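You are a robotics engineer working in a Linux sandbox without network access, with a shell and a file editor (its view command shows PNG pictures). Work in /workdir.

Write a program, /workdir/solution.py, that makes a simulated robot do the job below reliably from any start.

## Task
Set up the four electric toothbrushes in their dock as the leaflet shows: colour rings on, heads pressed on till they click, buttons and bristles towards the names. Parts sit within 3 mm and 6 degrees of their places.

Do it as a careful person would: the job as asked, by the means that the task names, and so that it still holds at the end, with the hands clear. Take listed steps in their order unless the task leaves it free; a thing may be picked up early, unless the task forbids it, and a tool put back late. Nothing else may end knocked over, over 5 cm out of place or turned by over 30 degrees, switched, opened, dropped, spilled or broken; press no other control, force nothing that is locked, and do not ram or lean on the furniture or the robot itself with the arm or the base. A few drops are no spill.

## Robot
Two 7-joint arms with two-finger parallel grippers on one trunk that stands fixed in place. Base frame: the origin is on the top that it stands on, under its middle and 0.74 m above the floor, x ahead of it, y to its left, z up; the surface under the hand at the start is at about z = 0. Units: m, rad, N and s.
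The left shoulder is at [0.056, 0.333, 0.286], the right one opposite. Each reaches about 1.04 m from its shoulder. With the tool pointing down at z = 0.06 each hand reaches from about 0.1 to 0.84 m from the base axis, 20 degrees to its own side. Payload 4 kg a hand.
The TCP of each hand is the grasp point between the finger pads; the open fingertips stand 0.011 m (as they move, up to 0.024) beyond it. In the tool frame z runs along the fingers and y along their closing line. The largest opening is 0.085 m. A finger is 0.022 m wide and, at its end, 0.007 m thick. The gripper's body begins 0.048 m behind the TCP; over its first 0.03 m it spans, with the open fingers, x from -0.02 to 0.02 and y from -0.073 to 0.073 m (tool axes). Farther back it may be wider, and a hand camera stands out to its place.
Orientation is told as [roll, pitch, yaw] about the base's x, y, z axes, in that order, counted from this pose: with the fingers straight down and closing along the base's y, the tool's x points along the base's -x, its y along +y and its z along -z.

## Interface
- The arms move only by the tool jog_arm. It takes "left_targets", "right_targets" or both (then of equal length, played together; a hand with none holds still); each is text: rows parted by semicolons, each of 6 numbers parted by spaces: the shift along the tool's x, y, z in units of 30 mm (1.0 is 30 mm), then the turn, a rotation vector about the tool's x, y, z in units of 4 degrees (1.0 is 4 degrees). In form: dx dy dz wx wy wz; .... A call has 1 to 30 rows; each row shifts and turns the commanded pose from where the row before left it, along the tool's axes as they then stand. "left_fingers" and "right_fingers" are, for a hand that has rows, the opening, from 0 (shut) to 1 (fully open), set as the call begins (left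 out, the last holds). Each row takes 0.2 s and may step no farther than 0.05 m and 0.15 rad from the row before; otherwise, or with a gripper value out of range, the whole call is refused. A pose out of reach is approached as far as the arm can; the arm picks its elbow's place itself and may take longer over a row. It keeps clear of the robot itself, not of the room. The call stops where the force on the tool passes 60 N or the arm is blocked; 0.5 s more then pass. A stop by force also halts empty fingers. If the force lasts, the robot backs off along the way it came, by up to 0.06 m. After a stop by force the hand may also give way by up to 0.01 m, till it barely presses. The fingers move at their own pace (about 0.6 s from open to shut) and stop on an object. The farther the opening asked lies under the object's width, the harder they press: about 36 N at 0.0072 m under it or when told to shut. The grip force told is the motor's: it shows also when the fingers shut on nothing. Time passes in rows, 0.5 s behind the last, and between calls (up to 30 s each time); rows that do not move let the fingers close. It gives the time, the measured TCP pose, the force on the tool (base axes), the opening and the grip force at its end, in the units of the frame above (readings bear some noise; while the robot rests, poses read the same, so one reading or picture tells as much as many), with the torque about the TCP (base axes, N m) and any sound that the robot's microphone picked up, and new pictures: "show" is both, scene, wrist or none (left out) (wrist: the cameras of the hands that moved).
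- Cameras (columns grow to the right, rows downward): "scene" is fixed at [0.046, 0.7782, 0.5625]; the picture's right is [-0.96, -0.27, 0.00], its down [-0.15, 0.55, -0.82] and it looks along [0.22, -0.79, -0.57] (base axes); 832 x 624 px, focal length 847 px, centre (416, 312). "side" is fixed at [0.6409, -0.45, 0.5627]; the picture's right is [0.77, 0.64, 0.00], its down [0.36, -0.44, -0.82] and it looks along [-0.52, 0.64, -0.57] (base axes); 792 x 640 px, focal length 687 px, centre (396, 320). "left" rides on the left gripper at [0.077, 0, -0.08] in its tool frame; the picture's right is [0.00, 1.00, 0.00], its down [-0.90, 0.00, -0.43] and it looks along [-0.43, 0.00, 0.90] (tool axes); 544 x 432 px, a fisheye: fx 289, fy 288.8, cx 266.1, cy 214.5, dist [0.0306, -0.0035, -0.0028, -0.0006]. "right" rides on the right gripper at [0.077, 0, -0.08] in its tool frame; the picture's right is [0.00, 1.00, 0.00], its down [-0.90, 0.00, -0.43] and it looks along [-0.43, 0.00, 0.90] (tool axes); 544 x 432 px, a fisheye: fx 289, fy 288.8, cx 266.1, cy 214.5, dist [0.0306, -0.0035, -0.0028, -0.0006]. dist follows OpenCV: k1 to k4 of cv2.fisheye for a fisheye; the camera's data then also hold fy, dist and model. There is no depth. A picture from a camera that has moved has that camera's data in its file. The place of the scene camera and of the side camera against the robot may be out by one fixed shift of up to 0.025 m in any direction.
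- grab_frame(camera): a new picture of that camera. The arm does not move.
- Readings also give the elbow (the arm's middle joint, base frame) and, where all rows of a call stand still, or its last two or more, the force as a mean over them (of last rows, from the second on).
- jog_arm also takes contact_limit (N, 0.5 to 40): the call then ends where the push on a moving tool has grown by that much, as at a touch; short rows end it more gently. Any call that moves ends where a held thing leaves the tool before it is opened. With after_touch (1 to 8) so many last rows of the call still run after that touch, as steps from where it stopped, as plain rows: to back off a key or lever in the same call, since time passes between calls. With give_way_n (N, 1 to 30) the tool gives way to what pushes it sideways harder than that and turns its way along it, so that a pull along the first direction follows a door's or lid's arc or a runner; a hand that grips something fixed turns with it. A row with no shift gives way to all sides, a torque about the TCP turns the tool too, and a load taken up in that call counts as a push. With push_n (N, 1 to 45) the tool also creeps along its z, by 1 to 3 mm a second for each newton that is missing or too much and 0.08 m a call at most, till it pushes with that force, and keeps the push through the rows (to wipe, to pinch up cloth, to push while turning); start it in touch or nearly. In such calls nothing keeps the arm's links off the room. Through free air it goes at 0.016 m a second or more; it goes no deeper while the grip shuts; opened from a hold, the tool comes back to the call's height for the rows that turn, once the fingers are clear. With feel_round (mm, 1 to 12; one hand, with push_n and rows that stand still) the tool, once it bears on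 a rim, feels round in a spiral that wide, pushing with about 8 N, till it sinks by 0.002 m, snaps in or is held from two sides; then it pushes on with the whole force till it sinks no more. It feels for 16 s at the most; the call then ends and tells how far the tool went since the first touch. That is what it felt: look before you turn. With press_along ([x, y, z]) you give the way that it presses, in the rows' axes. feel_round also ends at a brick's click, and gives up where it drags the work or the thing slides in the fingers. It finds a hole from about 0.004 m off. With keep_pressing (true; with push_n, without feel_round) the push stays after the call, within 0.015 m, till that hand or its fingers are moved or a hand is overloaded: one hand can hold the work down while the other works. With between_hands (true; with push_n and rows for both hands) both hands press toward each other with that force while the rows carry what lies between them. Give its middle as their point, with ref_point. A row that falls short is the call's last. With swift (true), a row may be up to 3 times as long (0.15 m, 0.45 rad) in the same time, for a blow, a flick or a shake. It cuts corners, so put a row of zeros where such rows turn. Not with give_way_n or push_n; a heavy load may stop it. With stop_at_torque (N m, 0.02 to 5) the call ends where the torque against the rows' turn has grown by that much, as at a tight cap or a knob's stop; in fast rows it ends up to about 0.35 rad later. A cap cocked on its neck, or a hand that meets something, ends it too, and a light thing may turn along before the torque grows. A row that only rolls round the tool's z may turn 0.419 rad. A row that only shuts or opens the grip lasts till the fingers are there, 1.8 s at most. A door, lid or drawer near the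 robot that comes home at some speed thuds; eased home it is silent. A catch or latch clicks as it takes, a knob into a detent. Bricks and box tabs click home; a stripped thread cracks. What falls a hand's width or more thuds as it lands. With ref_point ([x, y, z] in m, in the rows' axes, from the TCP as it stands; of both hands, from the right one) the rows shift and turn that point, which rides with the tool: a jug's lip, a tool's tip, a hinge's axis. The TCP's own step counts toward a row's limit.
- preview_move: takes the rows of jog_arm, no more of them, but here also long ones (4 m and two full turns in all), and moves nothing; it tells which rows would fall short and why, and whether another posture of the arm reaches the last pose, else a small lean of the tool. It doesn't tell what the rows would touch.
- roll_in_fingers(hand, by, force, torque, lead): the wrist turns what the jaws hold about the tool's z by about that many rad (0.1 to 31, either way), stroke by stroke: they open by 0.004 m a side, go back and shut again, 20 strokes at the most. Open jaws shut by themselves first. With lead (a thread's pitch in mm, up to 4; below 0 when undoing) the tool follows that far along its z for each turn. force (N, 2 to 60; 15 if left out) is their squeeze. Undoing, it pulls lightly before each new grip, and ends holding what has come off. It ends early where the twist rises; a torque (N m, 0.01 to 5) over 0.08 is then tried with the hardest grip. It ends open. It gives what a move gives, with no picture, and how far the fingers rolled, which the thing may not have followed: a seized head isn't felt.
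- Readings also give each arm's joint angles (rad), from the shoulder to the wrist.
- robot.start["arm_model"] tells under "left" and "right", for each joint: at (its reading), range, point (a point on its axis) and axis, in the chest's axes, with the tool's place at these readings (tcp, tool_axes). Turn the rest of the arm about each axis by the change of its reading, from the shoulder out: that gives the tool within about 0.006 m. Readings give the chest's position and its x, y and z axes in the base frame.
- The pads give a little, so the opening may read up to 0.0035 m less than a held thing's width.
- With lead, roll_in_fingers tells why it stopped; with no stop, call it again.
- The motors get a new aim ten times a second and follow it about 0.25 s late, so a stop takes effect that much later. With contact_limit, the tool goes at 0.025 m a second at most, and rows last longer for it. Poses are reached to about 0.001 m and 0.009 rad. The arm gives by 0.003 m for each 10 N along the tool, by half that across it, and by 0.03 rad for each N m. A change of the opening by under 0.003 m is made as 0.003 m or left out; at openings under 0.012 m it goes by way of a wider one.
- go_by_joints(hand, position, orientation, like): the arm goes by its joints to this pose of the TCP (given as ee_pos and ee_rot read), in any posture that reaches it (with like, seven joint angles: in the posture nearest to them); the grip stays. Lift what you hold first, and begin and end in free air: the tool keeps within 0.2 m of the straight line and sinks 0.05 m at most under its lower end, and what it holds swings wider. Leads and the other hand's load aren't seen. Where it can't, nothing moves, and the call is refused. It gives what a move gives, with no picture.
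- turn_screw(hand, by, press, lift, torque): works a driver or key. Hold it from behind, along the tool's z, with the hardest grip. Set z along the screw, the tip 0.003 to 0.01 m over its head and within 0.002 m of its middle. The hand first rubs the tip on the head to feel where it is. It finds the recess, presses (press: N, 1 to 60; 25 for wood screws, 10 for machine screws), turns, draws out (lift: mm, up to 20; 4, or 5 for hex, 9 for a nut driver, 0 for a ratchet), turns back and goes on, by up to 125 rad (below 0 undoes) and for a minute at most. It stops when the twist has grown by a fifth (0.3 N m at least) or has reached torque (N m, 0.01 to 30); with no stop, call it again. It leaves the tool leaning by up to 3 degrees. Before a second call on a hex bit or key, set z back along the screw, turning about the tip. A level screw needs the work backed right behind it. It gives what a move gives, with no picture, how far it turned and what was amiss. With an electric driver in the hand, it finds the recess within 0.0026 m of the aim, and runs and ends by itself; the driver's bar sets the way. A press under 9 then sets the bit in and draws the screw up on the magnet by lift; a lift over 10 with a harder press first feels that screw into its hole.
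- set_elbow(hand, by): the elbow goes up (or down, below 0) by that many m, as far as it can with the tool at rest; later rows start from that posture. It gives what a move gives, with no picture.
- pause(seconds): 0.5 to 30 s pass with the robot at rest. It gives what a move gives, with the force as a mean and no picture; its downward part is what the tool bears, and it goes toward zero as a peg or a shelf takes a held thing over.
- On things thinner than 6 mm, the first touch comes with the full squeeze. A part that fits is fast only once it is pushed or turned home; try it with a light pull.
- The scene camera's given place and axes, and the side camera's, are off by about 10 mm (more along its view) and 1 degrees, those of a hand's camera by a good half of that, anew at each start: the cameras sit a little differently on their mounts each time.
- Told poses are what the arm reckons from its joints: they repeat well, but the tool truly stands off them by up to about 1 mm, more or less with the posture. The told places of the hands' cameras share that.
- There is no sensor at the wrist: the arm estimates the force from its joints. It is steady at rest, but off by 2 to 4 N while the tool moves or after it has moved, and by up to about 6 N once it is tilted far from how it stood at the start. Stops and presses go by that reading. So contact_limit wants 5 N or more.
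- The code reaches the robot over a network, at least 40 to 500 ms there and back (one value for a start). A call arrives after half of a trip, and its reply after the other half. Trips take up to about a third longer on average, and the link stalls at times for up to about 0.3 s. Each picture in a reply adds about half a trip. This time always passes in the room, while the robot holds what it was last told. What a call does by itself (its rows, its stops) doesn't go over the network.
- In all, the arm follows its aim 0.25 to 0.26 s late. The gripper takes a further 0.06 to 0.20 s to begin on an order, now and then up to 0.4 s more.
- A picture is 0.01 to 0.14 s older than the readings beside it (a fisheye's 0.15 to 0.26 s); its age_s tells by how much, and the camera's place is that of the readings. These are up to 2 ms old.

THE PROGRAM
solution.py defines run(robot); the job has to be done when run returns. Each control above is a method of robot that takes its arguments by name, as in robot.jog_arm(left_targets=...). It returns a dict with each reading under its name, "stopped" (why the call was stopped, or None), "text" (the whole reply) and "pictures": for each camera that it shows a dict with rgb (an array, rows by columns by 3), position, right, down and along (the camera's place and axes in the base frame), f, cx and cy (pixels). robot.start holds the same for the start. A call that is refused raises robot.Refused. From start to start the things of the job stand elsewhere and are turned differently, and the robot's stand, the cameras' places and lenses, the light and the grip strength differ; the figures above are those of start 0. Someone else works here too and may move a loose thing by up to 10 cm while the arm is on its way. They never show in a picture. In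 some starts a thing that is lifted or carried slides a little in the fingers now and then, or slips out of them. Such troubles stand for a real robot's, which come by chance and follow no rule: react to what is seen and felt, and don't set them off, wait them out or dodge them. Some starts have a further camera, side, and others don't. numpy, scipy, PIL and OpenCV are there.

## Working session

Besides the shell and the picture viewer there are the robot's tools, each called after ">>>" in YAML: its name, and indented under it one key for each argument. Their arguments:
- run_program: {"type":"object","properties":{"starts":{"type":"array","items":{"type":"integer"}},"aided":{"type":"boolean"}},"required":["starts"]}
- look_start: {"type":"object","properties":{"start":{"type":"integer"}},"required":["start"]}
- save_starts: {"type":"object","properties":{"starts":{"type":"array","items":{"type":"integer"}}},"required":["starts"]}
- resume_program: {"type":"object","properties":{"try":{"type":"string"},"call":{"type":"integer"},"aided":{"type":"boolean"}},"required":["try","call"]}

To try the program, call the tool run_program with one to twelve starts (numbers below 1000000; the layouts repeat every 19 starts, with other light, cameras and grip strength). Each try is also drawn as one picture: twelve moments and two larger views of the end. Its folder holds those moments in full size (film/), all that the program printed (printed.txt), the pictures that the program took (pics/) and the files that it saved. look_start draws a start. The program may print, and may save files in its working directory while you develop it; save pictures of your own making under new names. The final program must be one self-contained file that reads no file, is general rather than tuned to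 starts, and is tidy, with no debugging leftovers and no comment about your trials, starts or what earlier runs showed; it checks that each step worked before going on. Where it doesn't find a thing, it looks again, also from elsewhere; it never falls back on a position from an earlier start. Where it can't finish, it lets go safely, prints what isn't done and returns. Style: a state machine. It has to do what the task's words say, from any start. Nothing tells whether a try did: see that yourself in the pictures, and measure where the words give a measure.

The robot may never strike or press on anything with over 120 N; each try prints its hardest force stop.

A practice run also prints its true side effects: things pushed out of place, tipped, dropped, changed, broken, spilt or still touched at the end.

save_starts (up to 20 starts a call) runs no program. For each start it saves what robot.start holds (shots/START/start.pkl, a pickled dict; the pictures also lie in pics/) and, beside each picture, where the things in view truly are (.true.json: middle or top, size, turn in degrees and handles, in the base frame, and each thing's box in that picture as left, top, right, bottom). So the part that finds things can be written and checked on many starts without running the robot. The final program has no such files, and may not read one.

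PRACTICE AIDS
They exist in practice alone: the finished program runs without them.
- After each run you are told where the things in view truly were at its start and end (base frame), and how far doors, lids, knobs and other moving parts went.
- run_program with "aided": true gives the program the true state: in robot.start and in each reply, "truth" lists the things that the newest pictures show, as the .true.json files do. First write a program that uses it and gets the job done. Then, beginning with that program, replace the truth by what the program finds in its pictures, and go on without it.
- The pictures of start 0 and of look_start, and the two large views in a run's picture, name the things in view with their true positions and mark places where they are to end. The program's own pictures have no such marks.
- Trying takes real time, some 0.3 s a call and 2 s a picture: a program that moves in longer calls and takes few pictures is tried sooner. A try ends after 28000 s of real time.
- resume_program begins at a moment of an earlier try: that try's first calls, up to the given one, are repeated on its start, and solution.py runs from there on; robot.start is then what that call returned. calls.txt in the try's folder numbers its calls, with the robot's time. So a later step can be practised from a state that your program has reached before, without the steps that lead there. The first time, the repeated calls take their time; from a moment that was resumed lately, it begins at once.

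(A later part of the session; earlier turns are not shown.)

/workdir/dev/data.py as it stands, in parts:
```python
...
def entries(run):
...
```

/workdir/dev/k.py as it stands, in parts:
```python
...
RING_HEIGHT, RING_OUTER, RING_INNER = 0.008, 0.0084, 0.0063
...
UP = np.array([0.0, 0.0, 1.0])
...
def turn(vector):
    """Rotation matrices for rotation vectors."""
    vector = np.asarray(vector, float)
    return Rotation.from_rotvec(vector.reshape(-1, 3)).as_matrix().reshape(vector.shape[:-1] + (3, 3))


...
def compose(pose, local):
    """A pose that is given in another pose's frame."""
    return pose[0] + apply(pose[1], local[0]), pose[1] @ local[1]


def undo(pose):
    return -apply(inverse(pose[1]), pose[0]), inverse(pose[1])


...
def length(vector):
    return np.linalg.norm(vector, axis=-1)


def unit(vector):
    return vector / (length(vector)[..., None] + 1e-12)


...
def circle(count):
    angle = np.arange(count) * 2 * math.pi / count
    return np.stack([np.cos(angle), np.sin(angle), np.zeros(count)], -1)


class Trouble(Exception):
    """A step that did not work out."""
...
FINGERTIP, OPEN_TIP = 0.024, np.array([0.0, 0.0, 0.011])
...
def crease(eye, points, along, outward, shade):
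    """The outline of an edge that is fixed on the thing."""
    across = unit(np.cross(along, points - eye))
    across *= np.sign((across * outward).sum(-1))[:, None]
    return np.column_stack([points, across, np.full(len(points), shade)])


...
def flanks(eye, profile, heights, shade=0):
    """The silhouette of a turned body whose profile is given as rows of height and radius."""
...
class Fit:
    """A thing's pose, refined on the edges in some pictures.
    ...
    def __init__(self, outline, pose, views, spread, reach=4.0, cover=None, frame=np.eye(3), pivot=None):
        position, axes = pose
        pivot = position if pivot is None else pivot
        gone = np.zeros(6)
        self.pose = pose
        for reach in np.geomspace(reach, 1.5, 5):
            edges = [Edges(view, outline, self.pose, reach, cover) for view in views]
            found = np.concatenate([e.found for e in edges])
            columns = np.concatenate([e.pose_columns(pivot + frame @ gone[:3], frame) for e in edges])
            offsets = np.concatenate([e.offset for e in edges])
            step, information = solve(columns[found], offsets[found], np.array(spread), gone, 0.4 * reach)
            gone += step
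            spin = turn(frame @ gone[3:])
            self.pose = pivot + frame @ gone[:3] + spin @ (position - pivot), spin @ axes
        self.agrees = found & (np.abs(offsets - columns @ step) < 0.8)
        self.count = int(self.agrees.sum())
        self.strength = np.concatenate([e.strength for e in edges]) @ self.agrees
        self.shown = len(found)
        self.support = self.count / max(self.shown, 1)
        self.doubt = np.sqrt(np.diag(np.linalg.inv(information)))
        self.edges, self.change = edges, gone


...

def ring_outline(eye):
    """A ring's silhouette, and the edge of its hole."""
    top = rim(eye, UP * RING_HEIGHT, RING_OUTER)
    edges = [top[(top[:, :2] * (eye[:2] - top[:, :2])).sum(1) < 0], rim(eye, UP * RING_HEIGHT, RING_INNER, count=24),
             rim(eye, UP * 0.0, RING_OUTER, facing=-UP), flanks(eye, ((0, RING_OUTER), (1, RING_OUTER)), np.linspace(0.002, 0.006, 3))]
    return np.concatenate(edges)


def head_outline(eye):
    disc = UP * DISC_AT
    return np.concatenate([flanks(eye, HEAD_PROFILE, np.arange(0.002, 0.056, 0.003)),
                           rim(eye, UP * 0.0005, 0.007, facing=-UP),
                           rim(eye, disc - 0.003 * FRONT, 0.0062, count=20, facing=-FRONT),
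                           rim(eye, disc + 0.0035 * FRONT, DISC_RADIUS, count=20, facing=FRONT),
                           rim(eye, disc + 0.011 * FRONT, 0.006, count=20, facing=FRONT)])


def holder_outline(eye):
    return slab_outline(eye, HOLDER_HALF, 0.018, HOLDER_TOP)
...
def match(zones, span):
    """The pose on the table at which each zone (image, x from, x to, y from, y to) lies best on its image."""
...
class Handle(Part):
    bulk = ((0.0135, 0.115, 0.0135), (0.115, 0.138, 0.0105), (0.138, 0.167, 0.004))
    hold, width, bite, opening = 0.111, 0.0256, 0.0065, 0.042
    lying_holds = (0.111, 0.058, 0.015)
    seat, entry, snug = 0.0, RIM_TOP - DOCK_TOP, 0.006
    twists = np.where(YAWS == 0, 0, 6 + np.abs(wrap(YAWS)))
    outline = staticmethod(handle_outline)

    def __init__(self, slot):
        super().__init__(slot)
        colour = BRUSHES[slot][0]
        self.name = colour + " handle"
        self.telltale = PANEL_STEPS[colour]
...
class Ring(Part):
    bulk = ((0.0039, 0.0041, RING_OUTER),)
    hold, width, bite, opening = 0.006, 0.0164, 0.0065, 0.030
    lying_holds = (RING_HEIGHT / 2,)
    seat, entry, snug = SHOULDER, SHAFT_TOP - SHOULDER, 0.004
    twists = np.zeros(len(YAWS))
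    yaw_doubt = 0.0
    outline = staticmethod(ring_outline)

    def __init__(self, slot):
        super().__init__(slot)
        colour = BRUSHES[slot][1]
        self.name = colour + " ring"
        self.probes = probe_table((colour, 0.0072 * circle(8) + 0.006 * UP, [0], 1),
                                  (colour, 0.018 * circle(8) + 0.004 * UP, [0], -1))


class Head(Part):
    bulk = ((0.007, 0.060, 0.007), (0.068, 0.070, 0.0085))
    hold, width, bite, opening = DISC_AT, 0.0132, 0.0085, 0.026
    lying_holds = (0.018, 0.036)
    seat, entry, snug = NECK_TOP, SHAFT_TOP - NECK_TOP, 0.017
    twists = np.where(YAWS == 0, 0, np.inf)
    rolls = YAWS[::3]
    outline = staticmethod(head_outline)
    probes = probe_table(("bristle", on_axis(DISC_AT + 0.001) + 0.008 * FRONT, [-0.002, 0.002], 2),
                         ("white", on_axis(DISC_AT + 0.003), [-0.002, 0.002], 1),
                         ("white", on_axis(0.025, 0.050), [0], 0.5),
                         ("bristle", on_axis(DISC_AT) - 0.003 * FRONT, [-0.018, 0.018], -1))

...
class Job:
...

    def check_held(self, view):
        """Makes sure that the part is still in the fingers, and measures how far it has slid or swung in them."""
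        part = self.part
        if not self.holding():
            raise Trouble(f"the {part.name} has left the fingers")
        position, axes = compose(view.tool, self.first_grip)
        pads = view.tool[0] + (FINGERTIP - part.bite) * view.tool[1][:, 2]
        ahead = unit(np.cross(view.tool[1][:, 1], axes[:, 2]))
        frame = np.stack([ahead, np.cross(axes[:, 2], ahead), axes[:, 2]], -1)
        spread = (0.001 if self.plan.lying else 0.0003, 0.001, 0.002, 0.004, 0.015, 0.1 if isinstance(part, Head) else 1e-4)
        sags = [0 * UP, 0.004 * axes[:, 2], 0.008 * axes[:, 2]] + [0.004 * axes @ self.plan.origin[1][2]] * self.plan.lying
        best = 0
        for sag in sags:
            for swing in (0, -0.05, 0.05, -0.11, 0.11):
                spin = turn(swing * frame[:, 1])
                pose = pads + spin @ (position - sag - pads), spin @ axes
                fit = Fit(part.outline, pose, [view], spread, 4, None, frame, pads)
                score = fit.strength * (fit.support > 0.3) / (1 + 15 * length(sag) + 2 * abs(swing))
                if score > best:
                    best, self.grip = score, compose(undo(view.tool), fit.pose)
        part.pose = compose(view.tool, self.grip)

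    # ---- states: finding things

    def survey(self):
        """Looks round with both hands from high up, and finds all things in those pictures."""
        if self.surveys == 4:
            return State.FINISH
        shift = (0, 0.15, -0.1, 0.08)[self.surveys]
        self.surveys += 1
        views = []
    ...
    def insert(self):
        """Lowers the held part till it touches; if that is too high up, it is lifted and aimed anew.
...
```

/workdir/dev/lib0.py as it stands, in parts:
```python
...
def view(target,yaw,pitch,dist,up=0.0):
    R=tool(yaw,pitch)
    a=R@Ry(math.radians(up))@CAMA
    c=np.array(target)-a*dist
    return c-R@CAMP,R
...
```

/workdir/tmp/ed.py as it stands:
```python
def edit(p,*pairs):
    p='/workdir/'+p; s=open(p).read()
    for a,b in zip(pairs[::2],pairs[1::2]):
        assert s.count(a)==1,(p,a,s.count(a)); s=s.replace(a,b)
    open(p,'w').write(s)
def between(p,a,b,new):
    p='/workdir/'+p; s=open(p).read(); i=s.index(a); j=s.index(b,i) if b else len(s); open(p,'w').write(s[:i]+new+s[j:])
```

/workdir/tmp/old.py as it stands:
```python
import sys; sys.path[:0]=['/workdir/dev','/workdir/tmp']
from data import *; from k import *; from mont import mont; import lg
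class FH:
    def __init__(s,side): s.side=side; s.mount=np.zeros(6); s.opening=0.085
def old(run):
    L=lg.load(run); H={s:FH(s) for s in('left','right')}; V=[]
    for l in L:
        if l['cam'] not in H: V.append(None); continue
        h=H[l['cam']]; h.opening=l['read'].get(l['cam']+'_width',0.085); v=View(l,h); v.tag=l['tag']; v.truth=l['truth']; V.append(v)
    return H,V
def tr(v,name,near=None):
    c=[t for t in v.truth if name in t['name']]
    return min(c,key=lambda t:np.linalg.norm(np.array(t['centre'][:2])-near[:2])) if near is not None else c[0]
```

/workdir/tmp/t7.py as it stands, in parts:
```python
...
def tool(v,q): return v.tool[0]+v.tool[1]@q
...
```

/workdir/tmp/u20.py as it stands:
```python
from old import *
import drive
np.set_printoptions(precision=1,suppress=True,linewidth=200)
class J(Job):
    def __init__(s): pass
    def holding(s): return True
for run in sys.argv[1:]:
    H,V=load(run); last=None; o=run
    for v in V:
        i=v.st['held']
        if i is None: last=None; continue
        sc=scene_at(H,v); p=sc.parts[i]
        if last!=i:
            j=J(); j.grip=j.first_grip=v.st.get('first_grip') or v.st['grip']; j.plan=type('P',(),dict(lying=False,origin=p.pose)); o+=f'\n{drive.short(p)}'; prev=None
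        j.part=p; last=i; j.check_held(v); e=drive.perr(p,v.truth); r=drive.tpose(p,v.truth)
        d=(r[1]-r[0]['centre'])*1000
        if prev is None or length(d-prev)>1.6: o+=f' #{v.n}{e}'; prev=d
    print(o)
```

View /workdir/tmp/a.png

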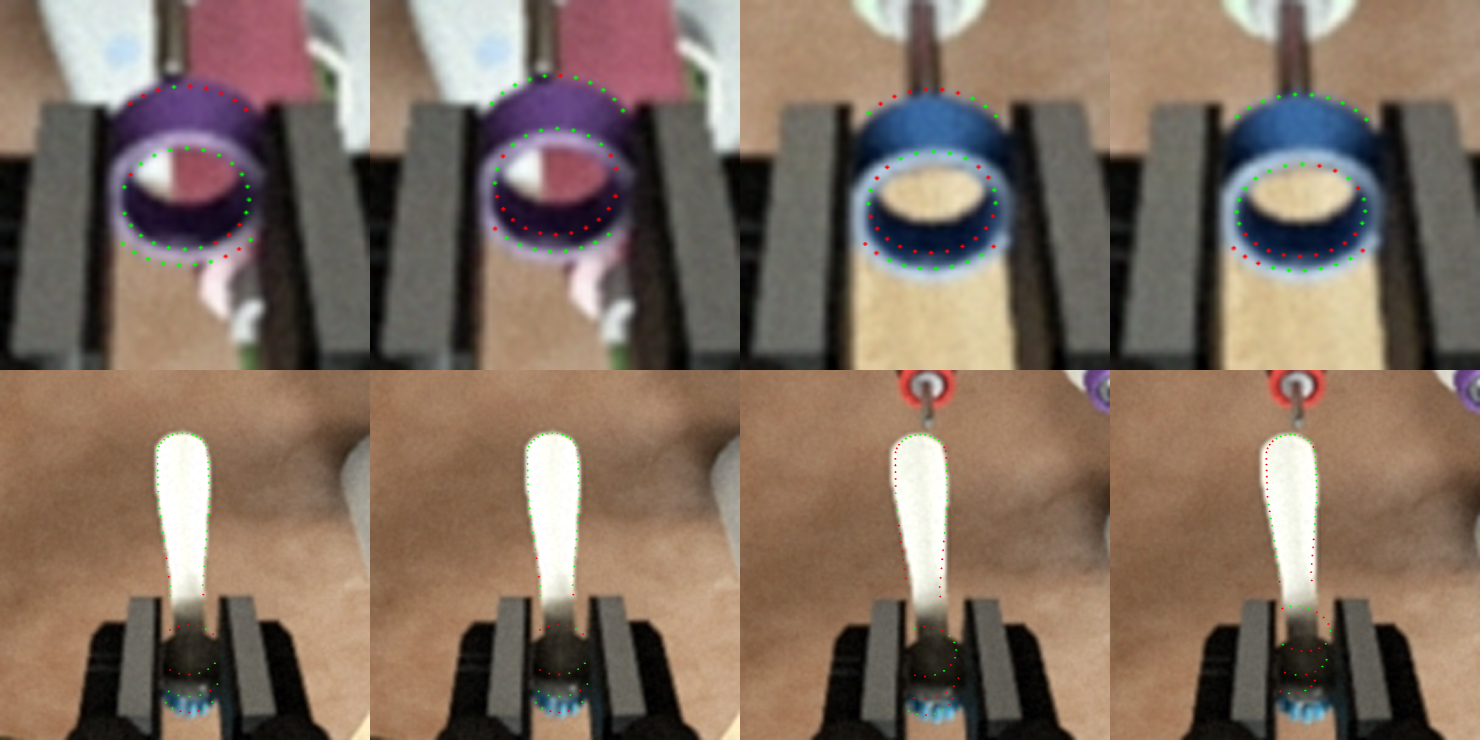

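```bash
cd /workdir; python - <<'E'
import sys; sys.path.insert(0,'tmp')
from ed import *
between('src/e_fit.py','def ring_outline','def head_outline','''def ring_outline(eye):
    """A ring's silhouette and the edge of its hole; from near by, the edges that its bright top has as well."""
    spokes = circle(28)
    near = spokes @ eye > RING_OUTER

    def edge(radius, height, where, shade=0):
        return crease(eye, radius * spokes + height * UP, np.cross(UP, spokes), spokes, shade)[where]

    edges = [edge(RING_OUTER, RING_HEIGHT, ~near), edge(RING_INNER, RING_HEIGHT, near), edge(RING_OUTER, 0, near),
             edge(RING_INNER, RING_HEIGHT, ~near, -1),
             flanks(eye, ((0, RING_OUTER), (1, RING_OUTER)), np.linspace(0.002, 0.006, 3))]
    if length(eye) < 0.16:
        through = length(RING_INNER * spokes[:, :2] + eye[:2] * RING_HEIGHT / eye[2]) < RING_INNER - 0.001
        edges += [edge(RING_OUTER, RING_HEIGHT, spokes @ eye > 0.6 * length(eye[:2]), 1), edge(RING_INNER, 0, through)]
    return np.concatenate(edges)


''')
between('src/i_job.py','    def check_held(','    # ---- states: finding','''    def check_held(self, view):
        """Makes sure that the part is still in the fingers, and measures how far it has slid or swung in them."""
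        part = self.part
        if not self.holding():
            raise Trouble(f"the {part.name} has left the fingers")
        position, axes = compose(view.tool, self.first_grip)
        pads = view.tool[0] + (FINGERTIP - part.bite) * view.tool[1][:, 2]
        ahead = unit(np.cross(view.tool[1][:, 1], axes[:, 2]))
        frame = np.stack([ahead, np.cross(axes[:, 2], ahead), axes[:, 2]], -1)
        spread = (0.001 if self.plan.lying else 0.0003, 0.001, 0.002, *(np.array(part.play) / 2 + 1e-4))
        sags = np.outer((0, 0.0025, 0.005, 0.008), axes[:, 2])
        if self.plan.lying:
            sags = np.vstack([sags, 0.004 * axes @ self.plan.origin[1][2]])
        swings = [sign * play * axis for play, axis in zip(part.play[:2], frame.T) if play > 0.02 for sign in (1, -1, 2, -2)]
        best = 0
        for sag in sags:
            for swing in [0 * UP] + swings:
                pose = pads + turn(swing) @ (position - sag - pads), turn(swing) @ axes
                fit = Fit(part.outline, pose, [view], spread, 3, None, frame, pads)
                score = fit.strength * (fit.support > 0.3) / (1 + 20 * length(sag) + 2 * length(swing))
                if score > best:
                    best, self.grip = score, compose(undo(view.tool), fit.pose)
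        part.pose = compose(view.tool, self.grip)

''')
edit('src/g_parts.py','''    lying_holds = (0.111, 0.058, 0.015)
''','''    lying_holds, play = (0.111, 0.058, 0.015), (0.008, 0.035, 0)
''','''    lying_holds = (RING_HEIGHT / 2,)
''','''    lying_holds, play = (RING_HEIGHT / 2,), (0.008, 0.07, 0)
''','''    lying_holds = (0.018, 0.036)
''','''    lying_holds, play = (0.018, 0.036), (0.05, 0.04, 0.15)
''')
edit('src/e_fit.py','self.strength = np.concatenate([e.strength for e in edges]) @ self.agrees','self.strength = np.sqrt(np.concatenate([e.strength for e in edges])[self.agrees]).sum()')
E
cat src/*.py > dev/k.py; cd tmp; export OPENBLAS_NUM_THREADS=1; (python u20.py 013_start1 > o1.txt 2>&1 &);  python u20.py 013_start9 013_start2 012_start2| cut -c1-200; sleep 5; cat o1.txt
```

```text
013_start9
Ha0 #45(0,0,1,1°) #47(2,-0,-0,1°)
Ha1 #66(1,-0,0,-1°) #68(2,-0,1,-0°)
Ha2 #87(-0,0,1,0°) #91(0,-0,-0,1°)
Ha3 #108(0,-1,1,1°) #110(2,1,1,1°)
Ri1 #195(-0,0,-0) #215(0,1,1,tilt3/4) #226(1,0,0,tilt2/1)
Ri1 #245(0,-0,-0)
Ri2 #274(0,-0,-1) #276(-1,-0,1)
Ri3 #299(1,-0,-1)
013_start2
Ha0 #40(-1,0,-2,2°) #42(-0,2,-1,3°)
Ha1 #61(-34,93,279,-73°,tilt91/0)
Ha2 #82(-0,-0,-1,-1°) #84(0,1,-1,-0°)
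Ha3 #106(2,-1,-0,1°) #111(1,0,0,-3°)
012_start2
Ha0 #40(-0,0,-0,0°)
Ha1 #61(-0,1,-1,-2°)
Ha2 #82(-1,1,-1,-0°)
Ha3 #106(2,-2,-0,0°)
Ha1 #130(1,0,0,4°)
Ha2 #198(1,1,1,3°,tilt2/2) #210(2,-0,-8,3°,tilt2/3)
Ha3 #227(7,-3,143,-6°)
013_start1
Ha0 #53(1,-1,-2,4°)
Ha1 #75(2,-1,0,-0°) #79(1,-1,0,-8°)
Ha2 #96(2,-2,1,-0°) #100(1,-0,0,-1°)
Ha3 #118(2,-2,0,0°) #121(0,-1,0,1°)
Ha1 #143(2,-1,3,-0°)
Ri0 #167(-1,-2,-2)
Ri0 #187(0,-1,1,tilt180/0)
Ha0 #208(2,-1,1,0°)
Ri1 #232(1,-4,-3) #234(2,-1,-0) #248(1,-1,1,tilt5/4)
Ri1 #323(1,-1,0)
Ri2 #355(-2,-1,-0) #357(-0,0,-1)
Ri3 #379(-0,-1,0)
He0 #400(1,-1,0,2°)
Ha2 #429(2,-2,1,0°)
He1 #458(2,-2,-1,-1°)
He2 #489(2,-1,-2,0°) #491(2,-2,-0,3°)
He3 #526(-1,-0,-1,0°)
```

>>> run_program:
  starts: [40,41,42,43,44,47]
  aided: true

```text
start 40: the program ran to its end; ended at 641 s after 307 calls; force stops 0; side effects: none; picture: runs/014_start40/film.png
truly, at the start (base frame, m): toothbrush dock middle [0.35, -0.286, 0.017], turned -45.0 degrees; black toothbrush handle middle [0.327, -0.13, 0.085], turned -29.0 degrees; red brush ring middle [0.434, -0.241, 0.004], turned 143.0 degrees; white toothbrush handle middle [0.172, -0.132, 0.085], turned -83.0 degrees; purple brush ring middle [0.26, -0.313, 0.004], turned -149.0 degrees; pink toothbrush handle middle [0.257, -0.138, 0.085], turned 25.0 degrees; yellow brush ring middle [0.381, -0.539, 0.004], turned -177.0 degrees; green toothbrush handle middle [0.247, -0.04, 0.085], turned -73.0 degrees; blue brush ring middle [0.469, -0.562, 0.004], turned -111.0 degrees; fresh brush head middle [0.495, -0.414, 0.05], turned -59.0 degrees; fresh brush head middle [0.515, -0.448, 0.05], turned -59.0 degrees; fresh brush head middle [0.536, -0.483, 0.05], turned -59.0 degrees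; fresh brush head middle [0.556, -0.517, 0.05], turned -59.0 degrees; brush head holder middle [0.527, -0.465, 0.014], turned -59.0 degrees; leaflet middle [0.604, -0.154, 0.133], turned -42.0 degrees
truly, at the end (base frame, m): toothbrush dock middle [0.35, -0.286, 0.017], turned -45.0 degrees; black toothbrush handle middle [0.292, -0.217, 0.105], turned -48.0 degrees; red brush ring middle [0.292, -0.216, 0.164], turned 144.0 degrees; white toothbrush handle middle [0.335, -0.26, 0.105], turned -43.0 degrees; purple brush ring middle [0.334, -0.259, 0.164], turned -149.0 degrees; pink toothbrush handle middle [0.378, -0.301, 0.105], turned -46.0 degrees; yellow brush ring middle [0.378, -0.302, 0.164], turned -149.0 degrees; green toothbrush handle middle [0.42, -0.344, 0.105], turned -44.0 degrees; blue brush ring middle [0.597, -0.72, 0.008], turned 157.0 degrees; fresh brush head middle [0.495, -0.414, 0.05], turned -59.0 degrees; fresh brush head middle [0.515, -0.448, 0.05], turned -59.0 degrees; fresh brush head middle [0.536, -0.483, 0.05], turned -59.0 degrees; fresh brush head middle [0.556, -0.517, 0.05], turned -59.0 degrees
#44 Trouble in INSERT: the black handle has left the fingers
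#123 Trouble in INSERT: the pink handle does not go in
#296 Trouble in INSERT: the blue ring has left the fingers
Not done: blue ring, head of the black brush, head of the white brush, head of the pink brush, head of the green brush
708s cpu 59 calls 307

start 41: the program ran to its end; ended at 434 s after 161 calls; force stops 0; side effects: none; picture: runs/014_start41/film.png
truly, at the start (base frame, m): toothbrush dock middle [0.243, 0.067, 0.017], turned -91.0 degrees; black toothbrush handle middle [0.158, 0.314, 0.085], turned -93.0 degrees; red brush ring middle [0.329, -0.252, 0.004], turned 130.0 degrees; white toothbrush handle middle [0.313, 0.23, 0.085], turned -126.0 degrees; purple brush ring middle [0.34, 0.164, 0.004], turned -16.0 degrees; pink toothbrush handle middle [0.145, 0.203, 0.085], turned -28.0 degrees; yellow brush ring middle [0.321, -0.008, 0.004], turned -123.0 degrees; green toothbrush handle middle [0.223, 0.352, 0.085], turned -82.0 degrees; blue brush ring middle [0.41, -0.357, 0.004], turned 147.0 degrees; fresh brush head middle [0.212, -0.187, 0.05], turned -115.0 degrees; fresh brush head middle [0.195, -0.223, 0.05], turned -115.0 degrees; fresh brush head middle [0.178, -0.26, 0.05], turned -115.0 degrees; fresh brush head middle [0.162, -0.296, 0.05], turned -115.0 degrees; leaflet middle [0.55, 0.005, 0.133], turned -103.0 degrees; tenth socket switch middle [0.809, -0.385, 0.287], turned to 7.0 degrees (shut -7.0, open 7.0); snake plant middle [0.645, -0.49, 0.25], turned -90.0 degrees
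truly, at the end (base frame, m): toothbrush dock middle [0.243, 0.067, 0.017], turned -91.0 degrees; black toothbrush handle middle [0.252, 0.156, 0.105], turned -94.0 degrees; red brush ring middle [0.329, -0.252, 0.004], turned 130.0 degrees; white toothbrush handle middle [0.399, 0.104, 0.012], turned -154.0 degrees; purple brush ring middle [0.377, -0.229, 0.004], turned -148.0 degrees; pink toothbrush handle middle [0.251, 0.037, 0.105], turned -91.0 degrees; yellow brush ring middle [0.321, -0.008, 0.004], turned -123.0 degrees; green toothbrush handle middle [0.249, -0.023, 0.105], turned -92.0 degrees; blue brush ring middle [0.41, -0.357, 0.004], turned 147.0 degrees; fresh brush head middle [0.212, -0.187, 0.05], turned -115.0 degrees; fresh brush head middle [0.195, -0.223, 0.05], turned -115.0 degrees; fresh brush head middle [0.178, -0.26, 0.05], turned -115.0 degrees; fresh brush head middle [0.162, -0.296, 0.05], turned -115.0 degrees
truly, parts that move: tenth socket switch turns from -7 (shut) to 7 (open) degrees: 7 at the start, 7 to 7 on the way, 7 at the end
#46 Trouble in GRASP: stopped in row 5 (right hand): the held thing left the tool; the commanded pose is now the measured one
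#68 Trouble in INSPECT: a move was refused: it found no way there; nothing moved
#105 Trouble in GRASP: the white handle has left the fingers
Not done: black handle, white handle, pink handle, green handle, red ring, purple ring, yellow ring, blue ring, head of the black brush, head of the white brush, head of the pink brush, head of the green brush
439s cpu 44 calls 161

start 42: the program ran to its end; ended at 958 s after 478 calls; force stops 0; side effects: none; picture: runs/014_start42/film.png
truly, at the start (base frame, m): toothbrush dock middle [0.169, 0.035, 0.017], turned 108.0 degrees; black toothbrush handle middle [0.197, 0.34, 0.085], turned -77.0 degrees; red brush ring middle [0.363, -0.048, 0.004], turned -35.0 degrees; white toothbrush handle middle [0.324, 0.177, 0.085], turned -96.0 degrees; purple brush ring middle [0.307, -0.08, 0.004], turned 144.0 degrees; pink toothbrush handle middle [0.159, 0.261, 0.085], turned -74.0 degrees; yellow brush ring middle [0.037, -0.09, 0.004], turned -7.0 degrees; green toothbrush handle middle [0.233, 0.23, 0.085], turned -84.0 degrees; blue brush ring middle [0.185, -0.197, 0.004], turned 22.0 degrees; fresh brush head middle [0.291, -0.154, 0.05], turned -67.0 degrees; fresh brush head middle [0.307, -0.191, 0.05], turned -67.0 degrees; fresh brush head middle [0.323, -0.227, 0.05], turned -67.0 degrees; fresh brush head middle [0.339, -0.264, 0.05], turned -67.0 degrees; leaflet middle [0.55, 0.059, 0.133], turned -100.0 degrees; snake plant middle [0.645, -0.49, 0.25], turned -90.0 degrees; brush head holder middle [0.317, -0.208, 0.014], turned -67.0 degrees
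truly, at the end (base frame, m): toothbrush dock middle [0.169, 0.035, 0.017], turned 108.0 degrees; black toothbrush handle middle [0.188, -0.053, 0.105], turned 108.0 degrees; red brush ring middle [0.189, -0.052, 0.164], turned -24.0 degrees; white toothbrush handle middle [0.17, 0.004, 0.105], turned 107.0 degrees; purple brush ring middle [0.17, 0.004, 0.164], turned 162.0 degrees; pink toothbrush handle middle [0.152, 0.062, 0.105], turned 108.0 degrees; yellow brush ring middle [0.152, 0.062, 0.164], turned -35.0 degrees; green toothbrush handle middle [0.134, 0.118, 0.105], turned 106.0 degrees; blue brush ring middle [0.134, 0.119, 0.164], turned 176.0 degrees; fresh brush head middle [0.191, -0.052, 0.207], turned 94.0 degrees; fresh brush head middle [0.172, 0.005, 0.206], turned 107.0 degrees; fresh brush head middle [0.154, 0.062, 0.207], turned 107.0 degrees; fresh brush head middle [0.136, 0.119, 0.207], turned 110.0 degrees
truly, parts that move: tenth socket switch turns from -7 (shut) to 7 (open) degrees: 7 at the start, 7 to 7 on the way, 7 at the end
#115 Trouble in INSERT: the green handle has left the fingers
#168 Trouble in INSERT: the red ring has left the fingers
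#278 Trouble in INSERT: the head of the black brush has left the fingers
All four toothbrushes are set up.
1190s cpu 73 calls 478

start 43: the program ran to its end; ended at 550 s after 173 calls; force stops 0; side effects: none; picture: runs/014_start43/film.png
truly, at the start (base frame, m): toothbrush dock middle [0.191, 0.235, 0.017], turned -84.0 degrees; black toothbrush handle middle [0.051, 0.504, 0.085], turned -44.0 degrees; red brush ring middle [0.07, 0.039, 0.004], turned 69.0 degrees; white toothbrush handle middle [0.319, 0.317, 0.085], turned -118.0 degrees; purple brush ring middle [0.074, 0.181, 0.004], turned 77.0 degrees; pink toothbrush handle middle [0.132, 0.459, 0.085], turned -74.0 degrees; yellow brush ring middle [0.094, -0.134, 0.004], turned 113.0 degrees; green toothbrush handle middle [0.229, 0.492, 0.085], turned -120.0 degrees; blue brush ring middle [-0.043, 0.21, 0.004], turned -86.0 degrees; fresh brush head middle [0.22, 0.051, 0.05], turned -111.0 degrees; fresh brush head middle [0.206, 0.014, 0.05], turned -111.0 degrees; fresh brush head middle [0.192, -0.023, 0.05], turned -111.0 degrees; fresh brush head middle [0.178, -0.061, 0.05], turned -111.0 degrees; brush head holder middle [0.201, -0.005, 0.014], turned -111.0 degrees; leaflet middle [0.47, 0.36, 0.133], turned -94.0 degrees; snake plant middle [0.545, -0.29, 0.25], turned -90.0 degrees
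truly, at the end (base frame, m): toothbrush dock middle [0.191, 0.235, 0.017], turned -84.0 degrees; black toothbrush handle middle [0.046, 0.621, 0.012], turned -141.0 degrees; red brush ring middle [0.07, 0.039, 0.004], turned 69.0 degrees; white toothbrush handle middle [0.319, 0.317, 0.085], turned -118.0 degrees; purple brush ring middle [0.074, 0.181, 0.004], turned 77.0 degrees; pink toothbrush handle middle [0.132, 0.459, 0.085], turned -74.0 degrees; yellow brush ring middle [0.094, -0.134, 0.004], turned 113.0 degrees; green toothbrush handle middle [0.229, 0.492, 0.085], turned -120.0 degrees; blue brush ring middle [-0.043, 0.21, 0.004], turned -86.0 degrees; fresh brush head middle [0.22, 0.051, 0.05], turned -111.0 degrees; fresh brush head middle [0.206, 0.014, 0.05], turned -111.0 degrees; fresh brush head middle [0.192, -0.023, 0.05], turned -111.0 degrees; fresh brush head middle [0.178, -0.061, 0.05], turned -111.0 degrees
truly, parts that move: ninth socket switch turns from -7 (shut) to 7 (open) degrees: -7 at the start, -7 to -7 on the way, -7 at the end; tenth socket switch turns from -7 (shut) to 7 (open) degrees: 7 at the start, 7 to 7 on the way, 7 at the end; hobby room window sash turns from 0 (shut) to 80 (open) degrees: 0 at the start, 0 to 0 on the way, 0 at the end
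#56 Trouble in INSERT: the black handle has left the fingers
#64 Trouble in SEARCH: no place to look from
#77 Trouble in SEARCH: no place to look from
The dock, the holder or the leaflet was not found; looking again.
The dock, the holder or the leaflet was not found; looking again.
The dock, the holder or the leaflet was not found; looking again.
Not done: black handle, white handle, pink handle, green handle, red ring, purple ring, yellow ring, blue ring, head of the black brush, head of the white brush, head of the pink brush, head of the green brush
510s cpu 66 calls 173

start 44: the program ran to its end; ended at 379 s after 94 calls; force stops 0; side effects: none; picture: runs/014_start44/film.png
truly, at the start (base frame, m): toothbrush dock middle [0.34, -0.245, 0.017], turned -5.0 degrees; black toothbrush handle middle [0.07, -0.205, 0.085], turned -48.0 degrees; red brush ring middle [0.627, -0.555, 0.004], turned 86.0 degrees; white toothbrush handle middle [0.177, -0.137, 0.085], turned -81.0 degrees; purple brush ring middle [0.305, -0.457, 0.004], turned 141.0 degrees; pink toothbrush handle middle [0.131, -0.195, 0.085], turned 18.0 degrees; yellow brush ring middle [0.388, -0.47, 0.004], turned -143.0 degrees; green toothbrush handle middle [0.072, -0.057, 0.085], turned -25.0 degrees; blue brush ring middle [0.563, -0.338, 0.004], turned -145.0 degrees; fresh brush head middle [0.452, -0.427, 0.05], turned -22.0 degrees; fresh brush head middle [0.489, -0.442, 0.05], turned -22.0 degrees; fresh brush head middle [0.527, -0.456, 0.05], turned -22.0 degrees; fresh brush head middle [0.564, -0.471, 0.05], turned -22.0 degrees; leaflet middle [0.566, -0.069, 0.133], turned -56.0 degrees; brush head holder middle [0.509, -0.447, 0.014], turned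 -22.0 degrees
truly, at the end (base frame, m): toothbrush dock middle [0.34, -0.245, 0.017], turned -5.0 degrees; black toothbrush handle middle [0.07, -0.205, 0.085], turned -48.0 degrees; red brush ring middle [0.627, -0.555, 0.004], turned 86.0 degrees; white toothbrush handle middle [0.177, -0.137, 0.085], turned -81.0 degrees; purple brush ring middle [0.305, -0.457, 0.004], turned 141.0 degrees; pink toothbrush handle middle [0.131, -0.195, 0.085], turned 18.0 degrees; yellow brush ring middle [0.388, -0.47, 0.004], turned -143.0 degrees; green toothbrush handle middle [0.072, -0.057, 0.085], turned -25.0 degrees; blue brush ring middle [0.563, -0.338, 0.004], turned -145.0 degrees; fresh brush head middle [0.452, -0.427, 0.05], turned -22.0 degrees; fresh brush head middle [0.489, -0.442, 0.05], turned -22.0 degrees; fresh brush head middle [0.527, -0.456, 0.05], turned -22.0 degrees; fresh brush head middle [0.564, -0.471, 0.05], turned -22.0 degrees
The dock, the holder or the leaflet was not found; looking again.
The dock, the holder or the leaflet was not found; looking again.
The dock, the holder or the leaflet was not found; looking again.
The dock, the holder or the leaflet was not found; looking again.
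Not done: black handle, white handle, pink handle, green handle, red ring, purple ring, yellow ring, blue ring, head of the black brush, head of the white brush, head of the pink brush, head of the green brush
338s cpu 35 calls 94

start 47: the program ran to its end; ended at 1404 s after 621 calls; force stops 0; side effects: none; picture: runs/014_start47/film.png
truly, at the start (base frame, m): toothbrush dock middle [0.318, -0.093, 0.017], turned 30.0 degrees; black toothbrush handle middle [0.114, 0.137, 0.085], turned -86.0 degrees; red brush ring middle [0.163, -0.258, 0.004], turned 88.0 degrees; white toothbrush handle middle [0.328, 0.15, 0.085], turned -119.0 degrees; purple brush ring middle [0.224, 0.109, 0.004], turned 168.0 degrees; pink toothbrush handle middle [0.107, 0.082, 0.085], turned -26.0 degrees; yellow brush ring middle [0.4, -0.225, 0.004], turned 132.0 degrees; green toothbrush handle middle [0.224, 0.205, 0.085], turned -106.0 degrees; blue brush ring middle [0.352, -0.308, 0.004], turned -89.0 degrees; fresh brush head middle [0.288, -0.241, 0.05], turned -89.0 degrees; fresh brush head middle [0.289, -0.281, 0.05], turned -89.0 degrees; fresh brush head middle [0.289, -0.321, 0.05], turned -89.0 degrees; fresh brush head middle [0.29, -0.361, 0.05], turned -89.0 degrees; leaflet middle [0.582, -0.132, 0.133], turned -86.0 degrees; snake plant middle [0.645, -0.59, 0.25], turned -90.0 degrees; brush head holder middle [0.291, -0.301, 0.014], turned -89.0 degrees
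truly, at the end (base frame, m): toothbrush dock middle [0.318, -0.093, 0.017], turned 30.0 degrees; black toothbrush handle middle [0.236, -0.131, 0.105], turned 33.0 degrees; red brush ring middle [0.235, -0.132, 0.164], turned 105.0 degrees; white toothbrush handle middle [0.288, -0.101, 0.105], turned 28.0 degrees; purple brush ring middle [0.289, -0.102, 0.164], turned 134.0 degrees; pink toothbrush handle middle [0.34, -0.071, 0.105], turned 37.0 degrees; yellow brush ring middle [0.34, -0.071, 0.164], turned -13.0 degrees; green toothbrush handle middle [0.392, -0.041, 0.105], turned 30.0 degrees; blue brush ring middle [0.392, -0.042, 0.164], turned -73.0 degrees; fresh brush head middle [0.237, -0.136, 0.221], turned -114.0 degrees; fresh brush head middle [0.443, -0.004, 0.007], turned 31.0 degrees; fresh brush head middle [0.341, -0.072, 0.212], turned 41.0 degrees; fresh brush head middle [0.289, -0.103, 0.206], turned 28.0 degrees
#97 Trouble in INSERT: the pink handle has left the fingers
#151 Trouble in CARRY: stopped (right hand): the held thing left the tool; the commanded pose is now the measured one
#279 Trouble in CARRY: stopped (left hand): the held thing left the tool; the commanded pose is now the measured one
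#323 Trouble in INSERT: the yellow ring has left the fingers
#388 Trouble in INSERT: the head of the black brush has left the fingers
#409 Trouble in GRASP: the hand met something on its way down to the head of the black brush
#517 Trouble in GRASP: something is not where it was
#608 Trouble in CARRY: stopped (right hand): the held thing left the tool; the commanded pose is now the measured one
Not done: head of the black brush, head of the pink brush, head of the green brush
1597s cpu 144 calls 621
```

```bash
cd /workdir; cat > tmp/lg.sh <<'E'
#!/bin/bash
# lg.sh RUN FROM TO [v]
awk -v a=$2 -v b=$3 '{match($0,/#[0-9]+/); n=substr($0,RSTART+1,RLENGTH-1)+0; if(n>=a&&n<=b)print}' /workdir/runs/$1/log.txt | if [ -z "$4" ]; then grep -v "^   #"; else cat; fi | sed 's/ \[[0-9]*s cpu[0-9.]*\]//' | cut -c1-${W:-150}
E
chmod +x tmp/lg.sh; tmp/lg.sh 014_start40 40 135 v | grep -v "CHOOSE.*[0-9] *$"; tmp/lg.sh 014_start40 290 310 | W=400 cut -c1-150; grep SEARCH runs/014_start40/log.txt | tail -1 | grep -o "Ri3[^ ]* "
```

```text
   #40 held (-2,0,1,-0°) grip [ 28.6   0.2 123.7]
#40-41 CARRY Ha0 
#43 SABOTAGE Ha0 before INSERT
#41-44 INSERT Ha0 TROUBLE the black handle has left the fingers
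#44-46 RECOVER Ha0 
#46-51 SEARCH Ha0 Ha0(-1,-0,-0,3°) Ha1(-1,-1,0,-3°) Ha2(-1,-1,-0,-0°) Ha3(-1,-1,-0,-1°) Ri0LOST Ri1(-2,0,-0) Ri2(-1,-3,0) Ri3(-2,-0,-0) He0(-2,-2,1,5°
#51-55 SEARCH Ri0 Ha0(-1,-0,-0,3°) Ha1(-1,-1,0,-3°) Ha2(-1,-1,-0,-0°) Ha3(-1,-1,-0,-1°) Ri0(-0,-1,-0) Ri1(-2,0,-0) Ri2(-1,-3,0) Ri3(-2,-0,-0) He0(-2,-
#55-55 CHOOSE Ha1 left cost 1.8 pitch 15 rise 0.21 aside False
   #58 measure Ha1 True (-0,-0,0,-3°) d1.6
   #60 measure Ha1 True (-1,-0,0,-3°) d1.6
   #63 measure Ha1 True (-1,0,0,-3°) d1.6
   #67 held (-1,-0,-1,-3°) grip [-30.2   1.2 124.9]
#55-67 GRASP Ha1 
#67-68 CARRY Ha1 
   #69 held (-1,0,0,-2°) grip [-29.6   0.9 123.8]
   #71 held (-1,0,-0,-2°) grip [-29.7   1.2 124.2]
#68-73 INSERT Ha1 gap 0.5 F [0.1 0.7 1.8]
#73-76 RELEASE Ha1 (-1,1,-0,-2°)
#76-76 CHOOSE Ha2 left cost 1.8 pitch 15 rise 0.21 aside False
   #79 measure Ha2 True (-1,-0,0,-0°) d1.5
   #81 measure Ha2 True (-1,-0,-0,-0°) d1.5
   #84 measure Ha2 True (-2,0,0,-0°) d1.5
   #88 held (-2,-0,-3,-0°) grip [-30.6   0.2 127.2]
#76-88 GRASP Ha2 
#88-89 CARRY Ha2 
   #90 held (-1,1,-3,-0°) grip [-30.9   0.4 127.2]
   #92 held (-1,1,-8,0°) grip [-32.3   0.9 131.2]
   #96 held (-1,0,-4,0°) grip [-28.6   0.3 128.8]
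   #100 held (-1,1,-2,0°,tilt4/3) grip [-33.9  -0.5 125.9]
   #104 held (-1,1,-3,-0°,tilt2/1) grip [-36.2  -0.9 125.4]
   #108 held (-1,-1,-6,1°) grip [-30.6  -0.2 130.4]
   #112 held (-1,-3,-7,0°,tilt6/2) grip [-25.4   0.7 132.5]
   #116 held (-2,2,-3,-0°,tilt9/9) grip [-40.9   0.3 124. ]
   #120 held (-2,-2,-1,0°,tilt2/7) grip [-27.7   1.4 125.9]
#89-123 INSERT Ha2 TROUBLE the pink handle does not go in
#123-125 RECOVER Ha2 
#125-126 CARRY Ha2 
   #127 held (-1,-4,-7,1°,tilt8/6) grip [-41.2   1.4 128.8]
   #129 held (1,-3,-8,1°,tilt3/0) grip [-41.2   1.4 128.8]
   #133 held (3,1,-8,1°,tilt3/7) grip [-28.2   0.4 133.1]
#126-147 INSERT Ha2 gap 0.8 F [-0.4  1.1  0.4]
#294 SABOTAGE Ri3 before CARRY
#292-295 CARRY Ri3 
#295-296 INSERT Ri3 TROUBLE the blue ring has left the fingers
#296-298 RECOVER Ri3 
#298-298 CHOOSE Ri3 
#298-305 SEARCH Ri3 Ha0(-1,-0,-0,0°) Ha1(-1,-0,0,-1°) Ha2(-1,-1,0,0°) Ha3(-2,-1,0,1°) Ri0(-1,-1,0) Ri1(-0,-1,0) Ri2(-1,-0,0) Ri3(-310,509,23,tilt95/92
#305-305 CHOOSE Ri3 
#305-307 FINISH Ri3 
Ri3 
Ri3(-310,509,23,tilt95/92) 
```

```bash
cd /workdir; tmp/lg.sh 014_start41 30 170 v | grep -v "CHOOSE.*[0-9] *$" | cut -c1-130
```

```text
#33-33 CHOOSE Ha0 right cost 1.8 pitch 30 rise 0.21 aside False
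   #37 measure Ha0 True (-1,-2,-0,-1°) d1.6
   #39 measure Ha0 True (-1,-2,0,-1°) d1.6
   #42 measure Ha0 True (-1,-2,1,-1°) d1.6
#33-46 GRASP Ha0 TROUBLE stopped in row 5 (right hand): the held thing left the tool; the commanded pose is now the measured one
#46-48 RECOVER Ha0 
#48-54 SEARCH Ha0 Ha0(-0,-1,0,90°) Ha1(0,-0,0,1°) Ha2(-0,-0,0,-0°) Ha3(0,0,-0,2°) Ri0(-2,1,-0) Ri1(0,-1,-1) Ri2(-0,-1,1) Ri3(-2,-1
#54-59 INSPECT Ha0 Ha0(-0,-1,0,90°)dinf Ha1(0,-0,0,1°)d1.0 Ha2(-0,-0,0,-0°)d1.4 Ha3(0,0,-0,2°)d1.8
#59-61 INSPECT Ha0 Ha0(-0,-1,0,90°)dinf Ha1(0,-0,0,0°)d0.9 Ha2(-0,-0,0,0°)d1.0 Ha3(0,0,-0,1°)d1.3
#61-63 INSPECT Ha0 Ha0(-0,-1,0,90°)dinf Ha1(0,-0,0,0°)d0.9 Ha2(-0,-0,0,0°)d1.0 Ha3(0,0,-0,1°)d1.1
#63-68 INSPECT Ha0 TROUBLE a move was refused: it found no way there; nothing moved
#68-69 RECOVER Ha0 
#69-71 INSPECT Ha0 Ha0(-0,-1,0,-0°)d1.5 Ha1(0,-0,0,0°)d0.9 Ha2(-0,-0,0,0°)d0.9 Ha3(0,0,-0,1°)d1.0
#71-71 CHOOSE Ha0 right cost 2.8 pitch 30 rise 0.21 aside False
   #75 measure Ha0 True (0,-1,0,-0°) d1.5
   #77 measure Ha0 True (-0,-1,0,-0°) d1.5
   #80 measure Ha0 True (0,-1,1,-0°) d1.5
   #84 held (-0,-1,1,-0°) grip [ 55.5  -1.4 112.5]
#71-84 GRASP Ha0 
#84-85 CARRY Ha0 
   #86 held (-0,-1,2,2°) grip [ 55.6  -0.3 112.7]
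   #88 held (-1,-1,1,1°) grip [ 55.5  -0.2 112.8]
#85-90 INSERT Ha0 gap 1.4 F [-0.5  3.7  1.4]
#90-93 RELEASE Ha0 (0,-1,0,2°)
#93-93 CHOOSE Ha1 right cost 0.9 pitch 15 rise 0.21 aside False
   #96 measure Ha1 True (-1,-1,0,0°) d0.9
   #98 measure Ha1 True (-1,-1,0,0°) d0.9
   #101 measure Ha1 True (-1,-2,0,0°) d0.9
#93-105 GRASP Ha1 TROUBLE the white handle has left the fingers
#105-107 RECOVER Ha1 
#107-112 SEARCH Ha1 Ha0(0,-1,0,2°) Ha1(-132,-101,11,63°,tilt91/91) Ha2(-0,-0,0,0°) Ha3(0,0,-0,1°) Ri0(-2,1,-0) Ri1LOST Ri2(-0,-1,1
#112-116 SEARCH Ri1 Ha0(0,-1,0,2°) Ha1(-132,-101,11,63°,tilt91/91) Ha2(-0,-0,0,0°) Ha3(0,0,-0,1°) Ri0(-2,1,-0) Ri1(-2,0,0,tilt180/
#116-116 CHOOSE Ha2 right cost 0.5 pitch 0 rise 0.21 aside False
   #120 measure Ha2 True (-1,-2,0,0°) d0.9
   #122 measure Ha2 True (-1,-1,0,0°) d0.9
   #125 measure Ha2 True (-2,-1,1,0°) d0.9
   #129 held (-2,-2,0,0°) grip [  0.6  -0.4 128.6]
#116-129 GRASP Ha2 
#129-130 CARRY Ha2 
   #131 held (-2,-0,0,0°) grip [  2.4  -0.8 128.9]
   #133 held (-1,-0,-1,0°) grip [  2.6  -0.9 128.9]
#130-135 INSERT Ha2 gap -0.1 F [ 0.4  1.9 -0.3]
#135-138 RELEASE Ha2 (-2,-1,0,-0°)
#138-138 CHOOSE Ha3 right cost 2.4 pitch 30 rise 0.21 aside False
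   #141 measure Ha3 True (-0,-1,-0,1°) d1.0
   #143 measure Ha3 True (-1,-0,-0,1°) d1.0
   #146 measure Ha3 True (-1,-1,1,1°) d1.0
   #150 held (-1,-1,1,0°) grip [ 56.4   0.6 113.4]
#138-150 GRASP Ha3 
#150-151 CARRY Ha3 
   #152 held (-1,-1,1,1°) grip [ 58.1   0.3 112.6]
   #154 held (-2,-1,1,0°) grip [ 58.1   0.4 112.6]
#151-156 INSERT Ha3 gap 1.1 F [-1.9  0.2  2.7]
#156-159 RELEASE Ha3 (-1,-1,0,0°)
#159-161 FINISH Ha1 
```

```bash
cd /workdir/tmp; cat > sl.py <<'E'
from old import *
for run,a,b in [('014_start41',44,47),('014_start41',103,106),('014_start47',149,152),('014_start47',277,280),('014_start47',606,609),('014_start40',89,99)]:
    E=entries(run); print(run)
    for n,name,kw,r in E:
        if a<=n<=b and isinstance(r,dict) and 't' in r:
            s=kw.get('hand') or [x for x in('left','right') if x+'_targets' in kw][0]
            print(' ',n,name,len(kw.get(s+'_targets','').split(';')),'t',r['t'],r[s+'_ee_pos'],'w',r[s+'_width'],r[s+'_grasp_force'],'F',r[s+'_force'],(r['stopped'] or '')[:40],[l for l in r['text'].splitlines() if l.startswith('heard')])
E
python sl.py
```

```text
014_start41
  44 jog_arm 1 t 159.6 [0.1607, 0.3061, 0.1276] w 0.024 37.5 F [0.7, 5.3, -0.2]  []
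  45 jog_arm 4 t 161.1 [0.161, 0.306, 0.1519] w 0.024 37.2 F [-0.4, 3.1, -2.0]  []
  46 jog_arm 9 t 162.6 [0.1614, 0.3053, 0.2742] w 0.0 28.8 F [0.7, 3.4, -1.6] stopped in row 5 (right hand): the held  []
  47 jog_arm 3 t 163.9 [0.1613, 0.3053, 0.2742] w 0.0 28.7 F [0.1, 3.0, -1.0]  []
014_start41
  103 jog_arm 1 t 304.9 [0.3137, 0.2236, 0.1276] w 0.024 37.6 F [-1.8, 2.8, 0.5]  []
  104 jog_arm 4 t 306.5 [0.3137, 0.2244, 0.1545] w 0.0208 37.6 F [-0.1, 2.3, 1.3]  []
  105 jog_arm 9 t 309.0 [0.3119, 0.2238, 0.3374] w 0.0208 37.3 F [-0.3, 1.9, -1.0]  []
  106 jog_arm 3 t 310.4 [0.312, 0.2239, 0.3374] w 0.0208 38.0 F [-0.4, 1.9, -1.0]  []
014_start47
  149 jog_arm 4 t 371.1 [0.2246, 0.2043, 0.1532] w 0.024 39.9 F [0.4, -1.1, -1.7]  []
  150 jog_arm 9 t 373.5 [0.2238, 0.2046, 0.3387] w 0.024 40.1 F [-0.2, -1.3, -0.4]  []
  151 go_by_joints 1 t 377.4 [0.2808, 0.1578, 0.3431] w 0.0 31.9 F [0.7, -0.9, 1.0] stopped (right hand): the held thing lef ['heard: thud, thud']
  152 jog_arm 3 t 378.6 [0.28, 0.1584, 0.3427] w 0.0 32.4 F [0.3, -0.4, 1.0]  []
014_start47
  277 jog_arm 4 t 642.4 [0.224, 0.1075, 0.0528] w 0.0165 40.0 F [0.8, -2.4, -1.2]  []
  278 jog_arm 9 t 644.9 [0.2239, 0.1086, 0.2381] w 0.0165 39.8 F [-1.0, -0.7, -2.1]  []
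  279 go_by_joints 1 t 648.7 [0.2611, -0.0162, 0.2592] w 0.0 31.0 F [1.3, -0.4, 0.1] stopped (left hand): the held thing left ['heard: thud']
  280 jog_arm 3 t 650.0 [0.261, -0.0162, 0.2592] w 0.0 31.1 F [1.2, -0.5, 0.1]  []
014_start47
  606 jog_arm 8 t 1364.3 [0.2953, -0.2806, 0.2948] w 0.0132 40.1 F [1.0, -1.5, -0.1]  []
  607 go_by_joints 1 t 1367.7 [0.243, -0.2578, 0.3652] w 0.0132 39.7 F [0.8, -0.7, -0.8]  []
  608 go_by_joints 1 t 1371.4 [0.3424, -0.2133, 0.3985] w 0.0 29.1 F [1.3, -0.8, 0.7] stopped (right hand): the held thing lef ['heard: thud, thud']
  609 jog_arm 3 t 1372.6 [0.3423, -0.2133, 0.3984] w 0.0 29.1 F [0.8, -0.4, 1.1]  []
014_start40
  89 go_by_joints 1 t 228.4 [0.3751, -0.2992, 0.34] w 0.0248 37.5 F [-2.0, 1.1, -1.5]  []
  90 jog_arm 2 t 229.4 [0.3751, -0.2992, 0.3403] w 0.0248 37.4 F [-1.8, 1.0, -1.9]  []
  92 jog_arm 8 t 232.1 [0.3769, -0.2999, 0.1781] w 0.0248 38.3 F [-0.4, 3.2, -0.4]  []
  93 jog_arm 1 t 233.3 [0.3769, -0.3, 0.1782] w 0.0248 37.6 F [-1.8, 2.7, 0.2]  []
  94 jog_arm 12 t 236.3 [0.3765, -0.2996, 0.1495] w 0.0248 37.6 F [-1.9, 1.0, -0.4]  []
  95 jog_arm 4 t 237.7 [0.3769, -0.2999, 0.1823] w 0.0248 38.0 F [-1.5, 1.1, -2.5]  []
  96 jog_arm 4 t 239.1 [0.3769, -0.2997, 0.1815] w 0.0248 37.8 F [-1.4, 1.1, -2.5]  []
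  97 jog_arm 2 t 240.5 [0.3752, -0.2987, 0.1746] w 0.0248 37.5 F [-1.1, 2.7, -0.4]  []
  98 jog_arm 12 t 243.1 [0.3758, -0.3, 0.1619] w 0.0248 37.5 F [-1.9, 0.8, 0.5] stopped in row 10 (left hand): the force []
  99 jog_arm 2 t 244.1 [0.3754, -0.2982, 0.1772] w 0.0248 37.7 F [0.2, 1.7, -2.0]  []
```

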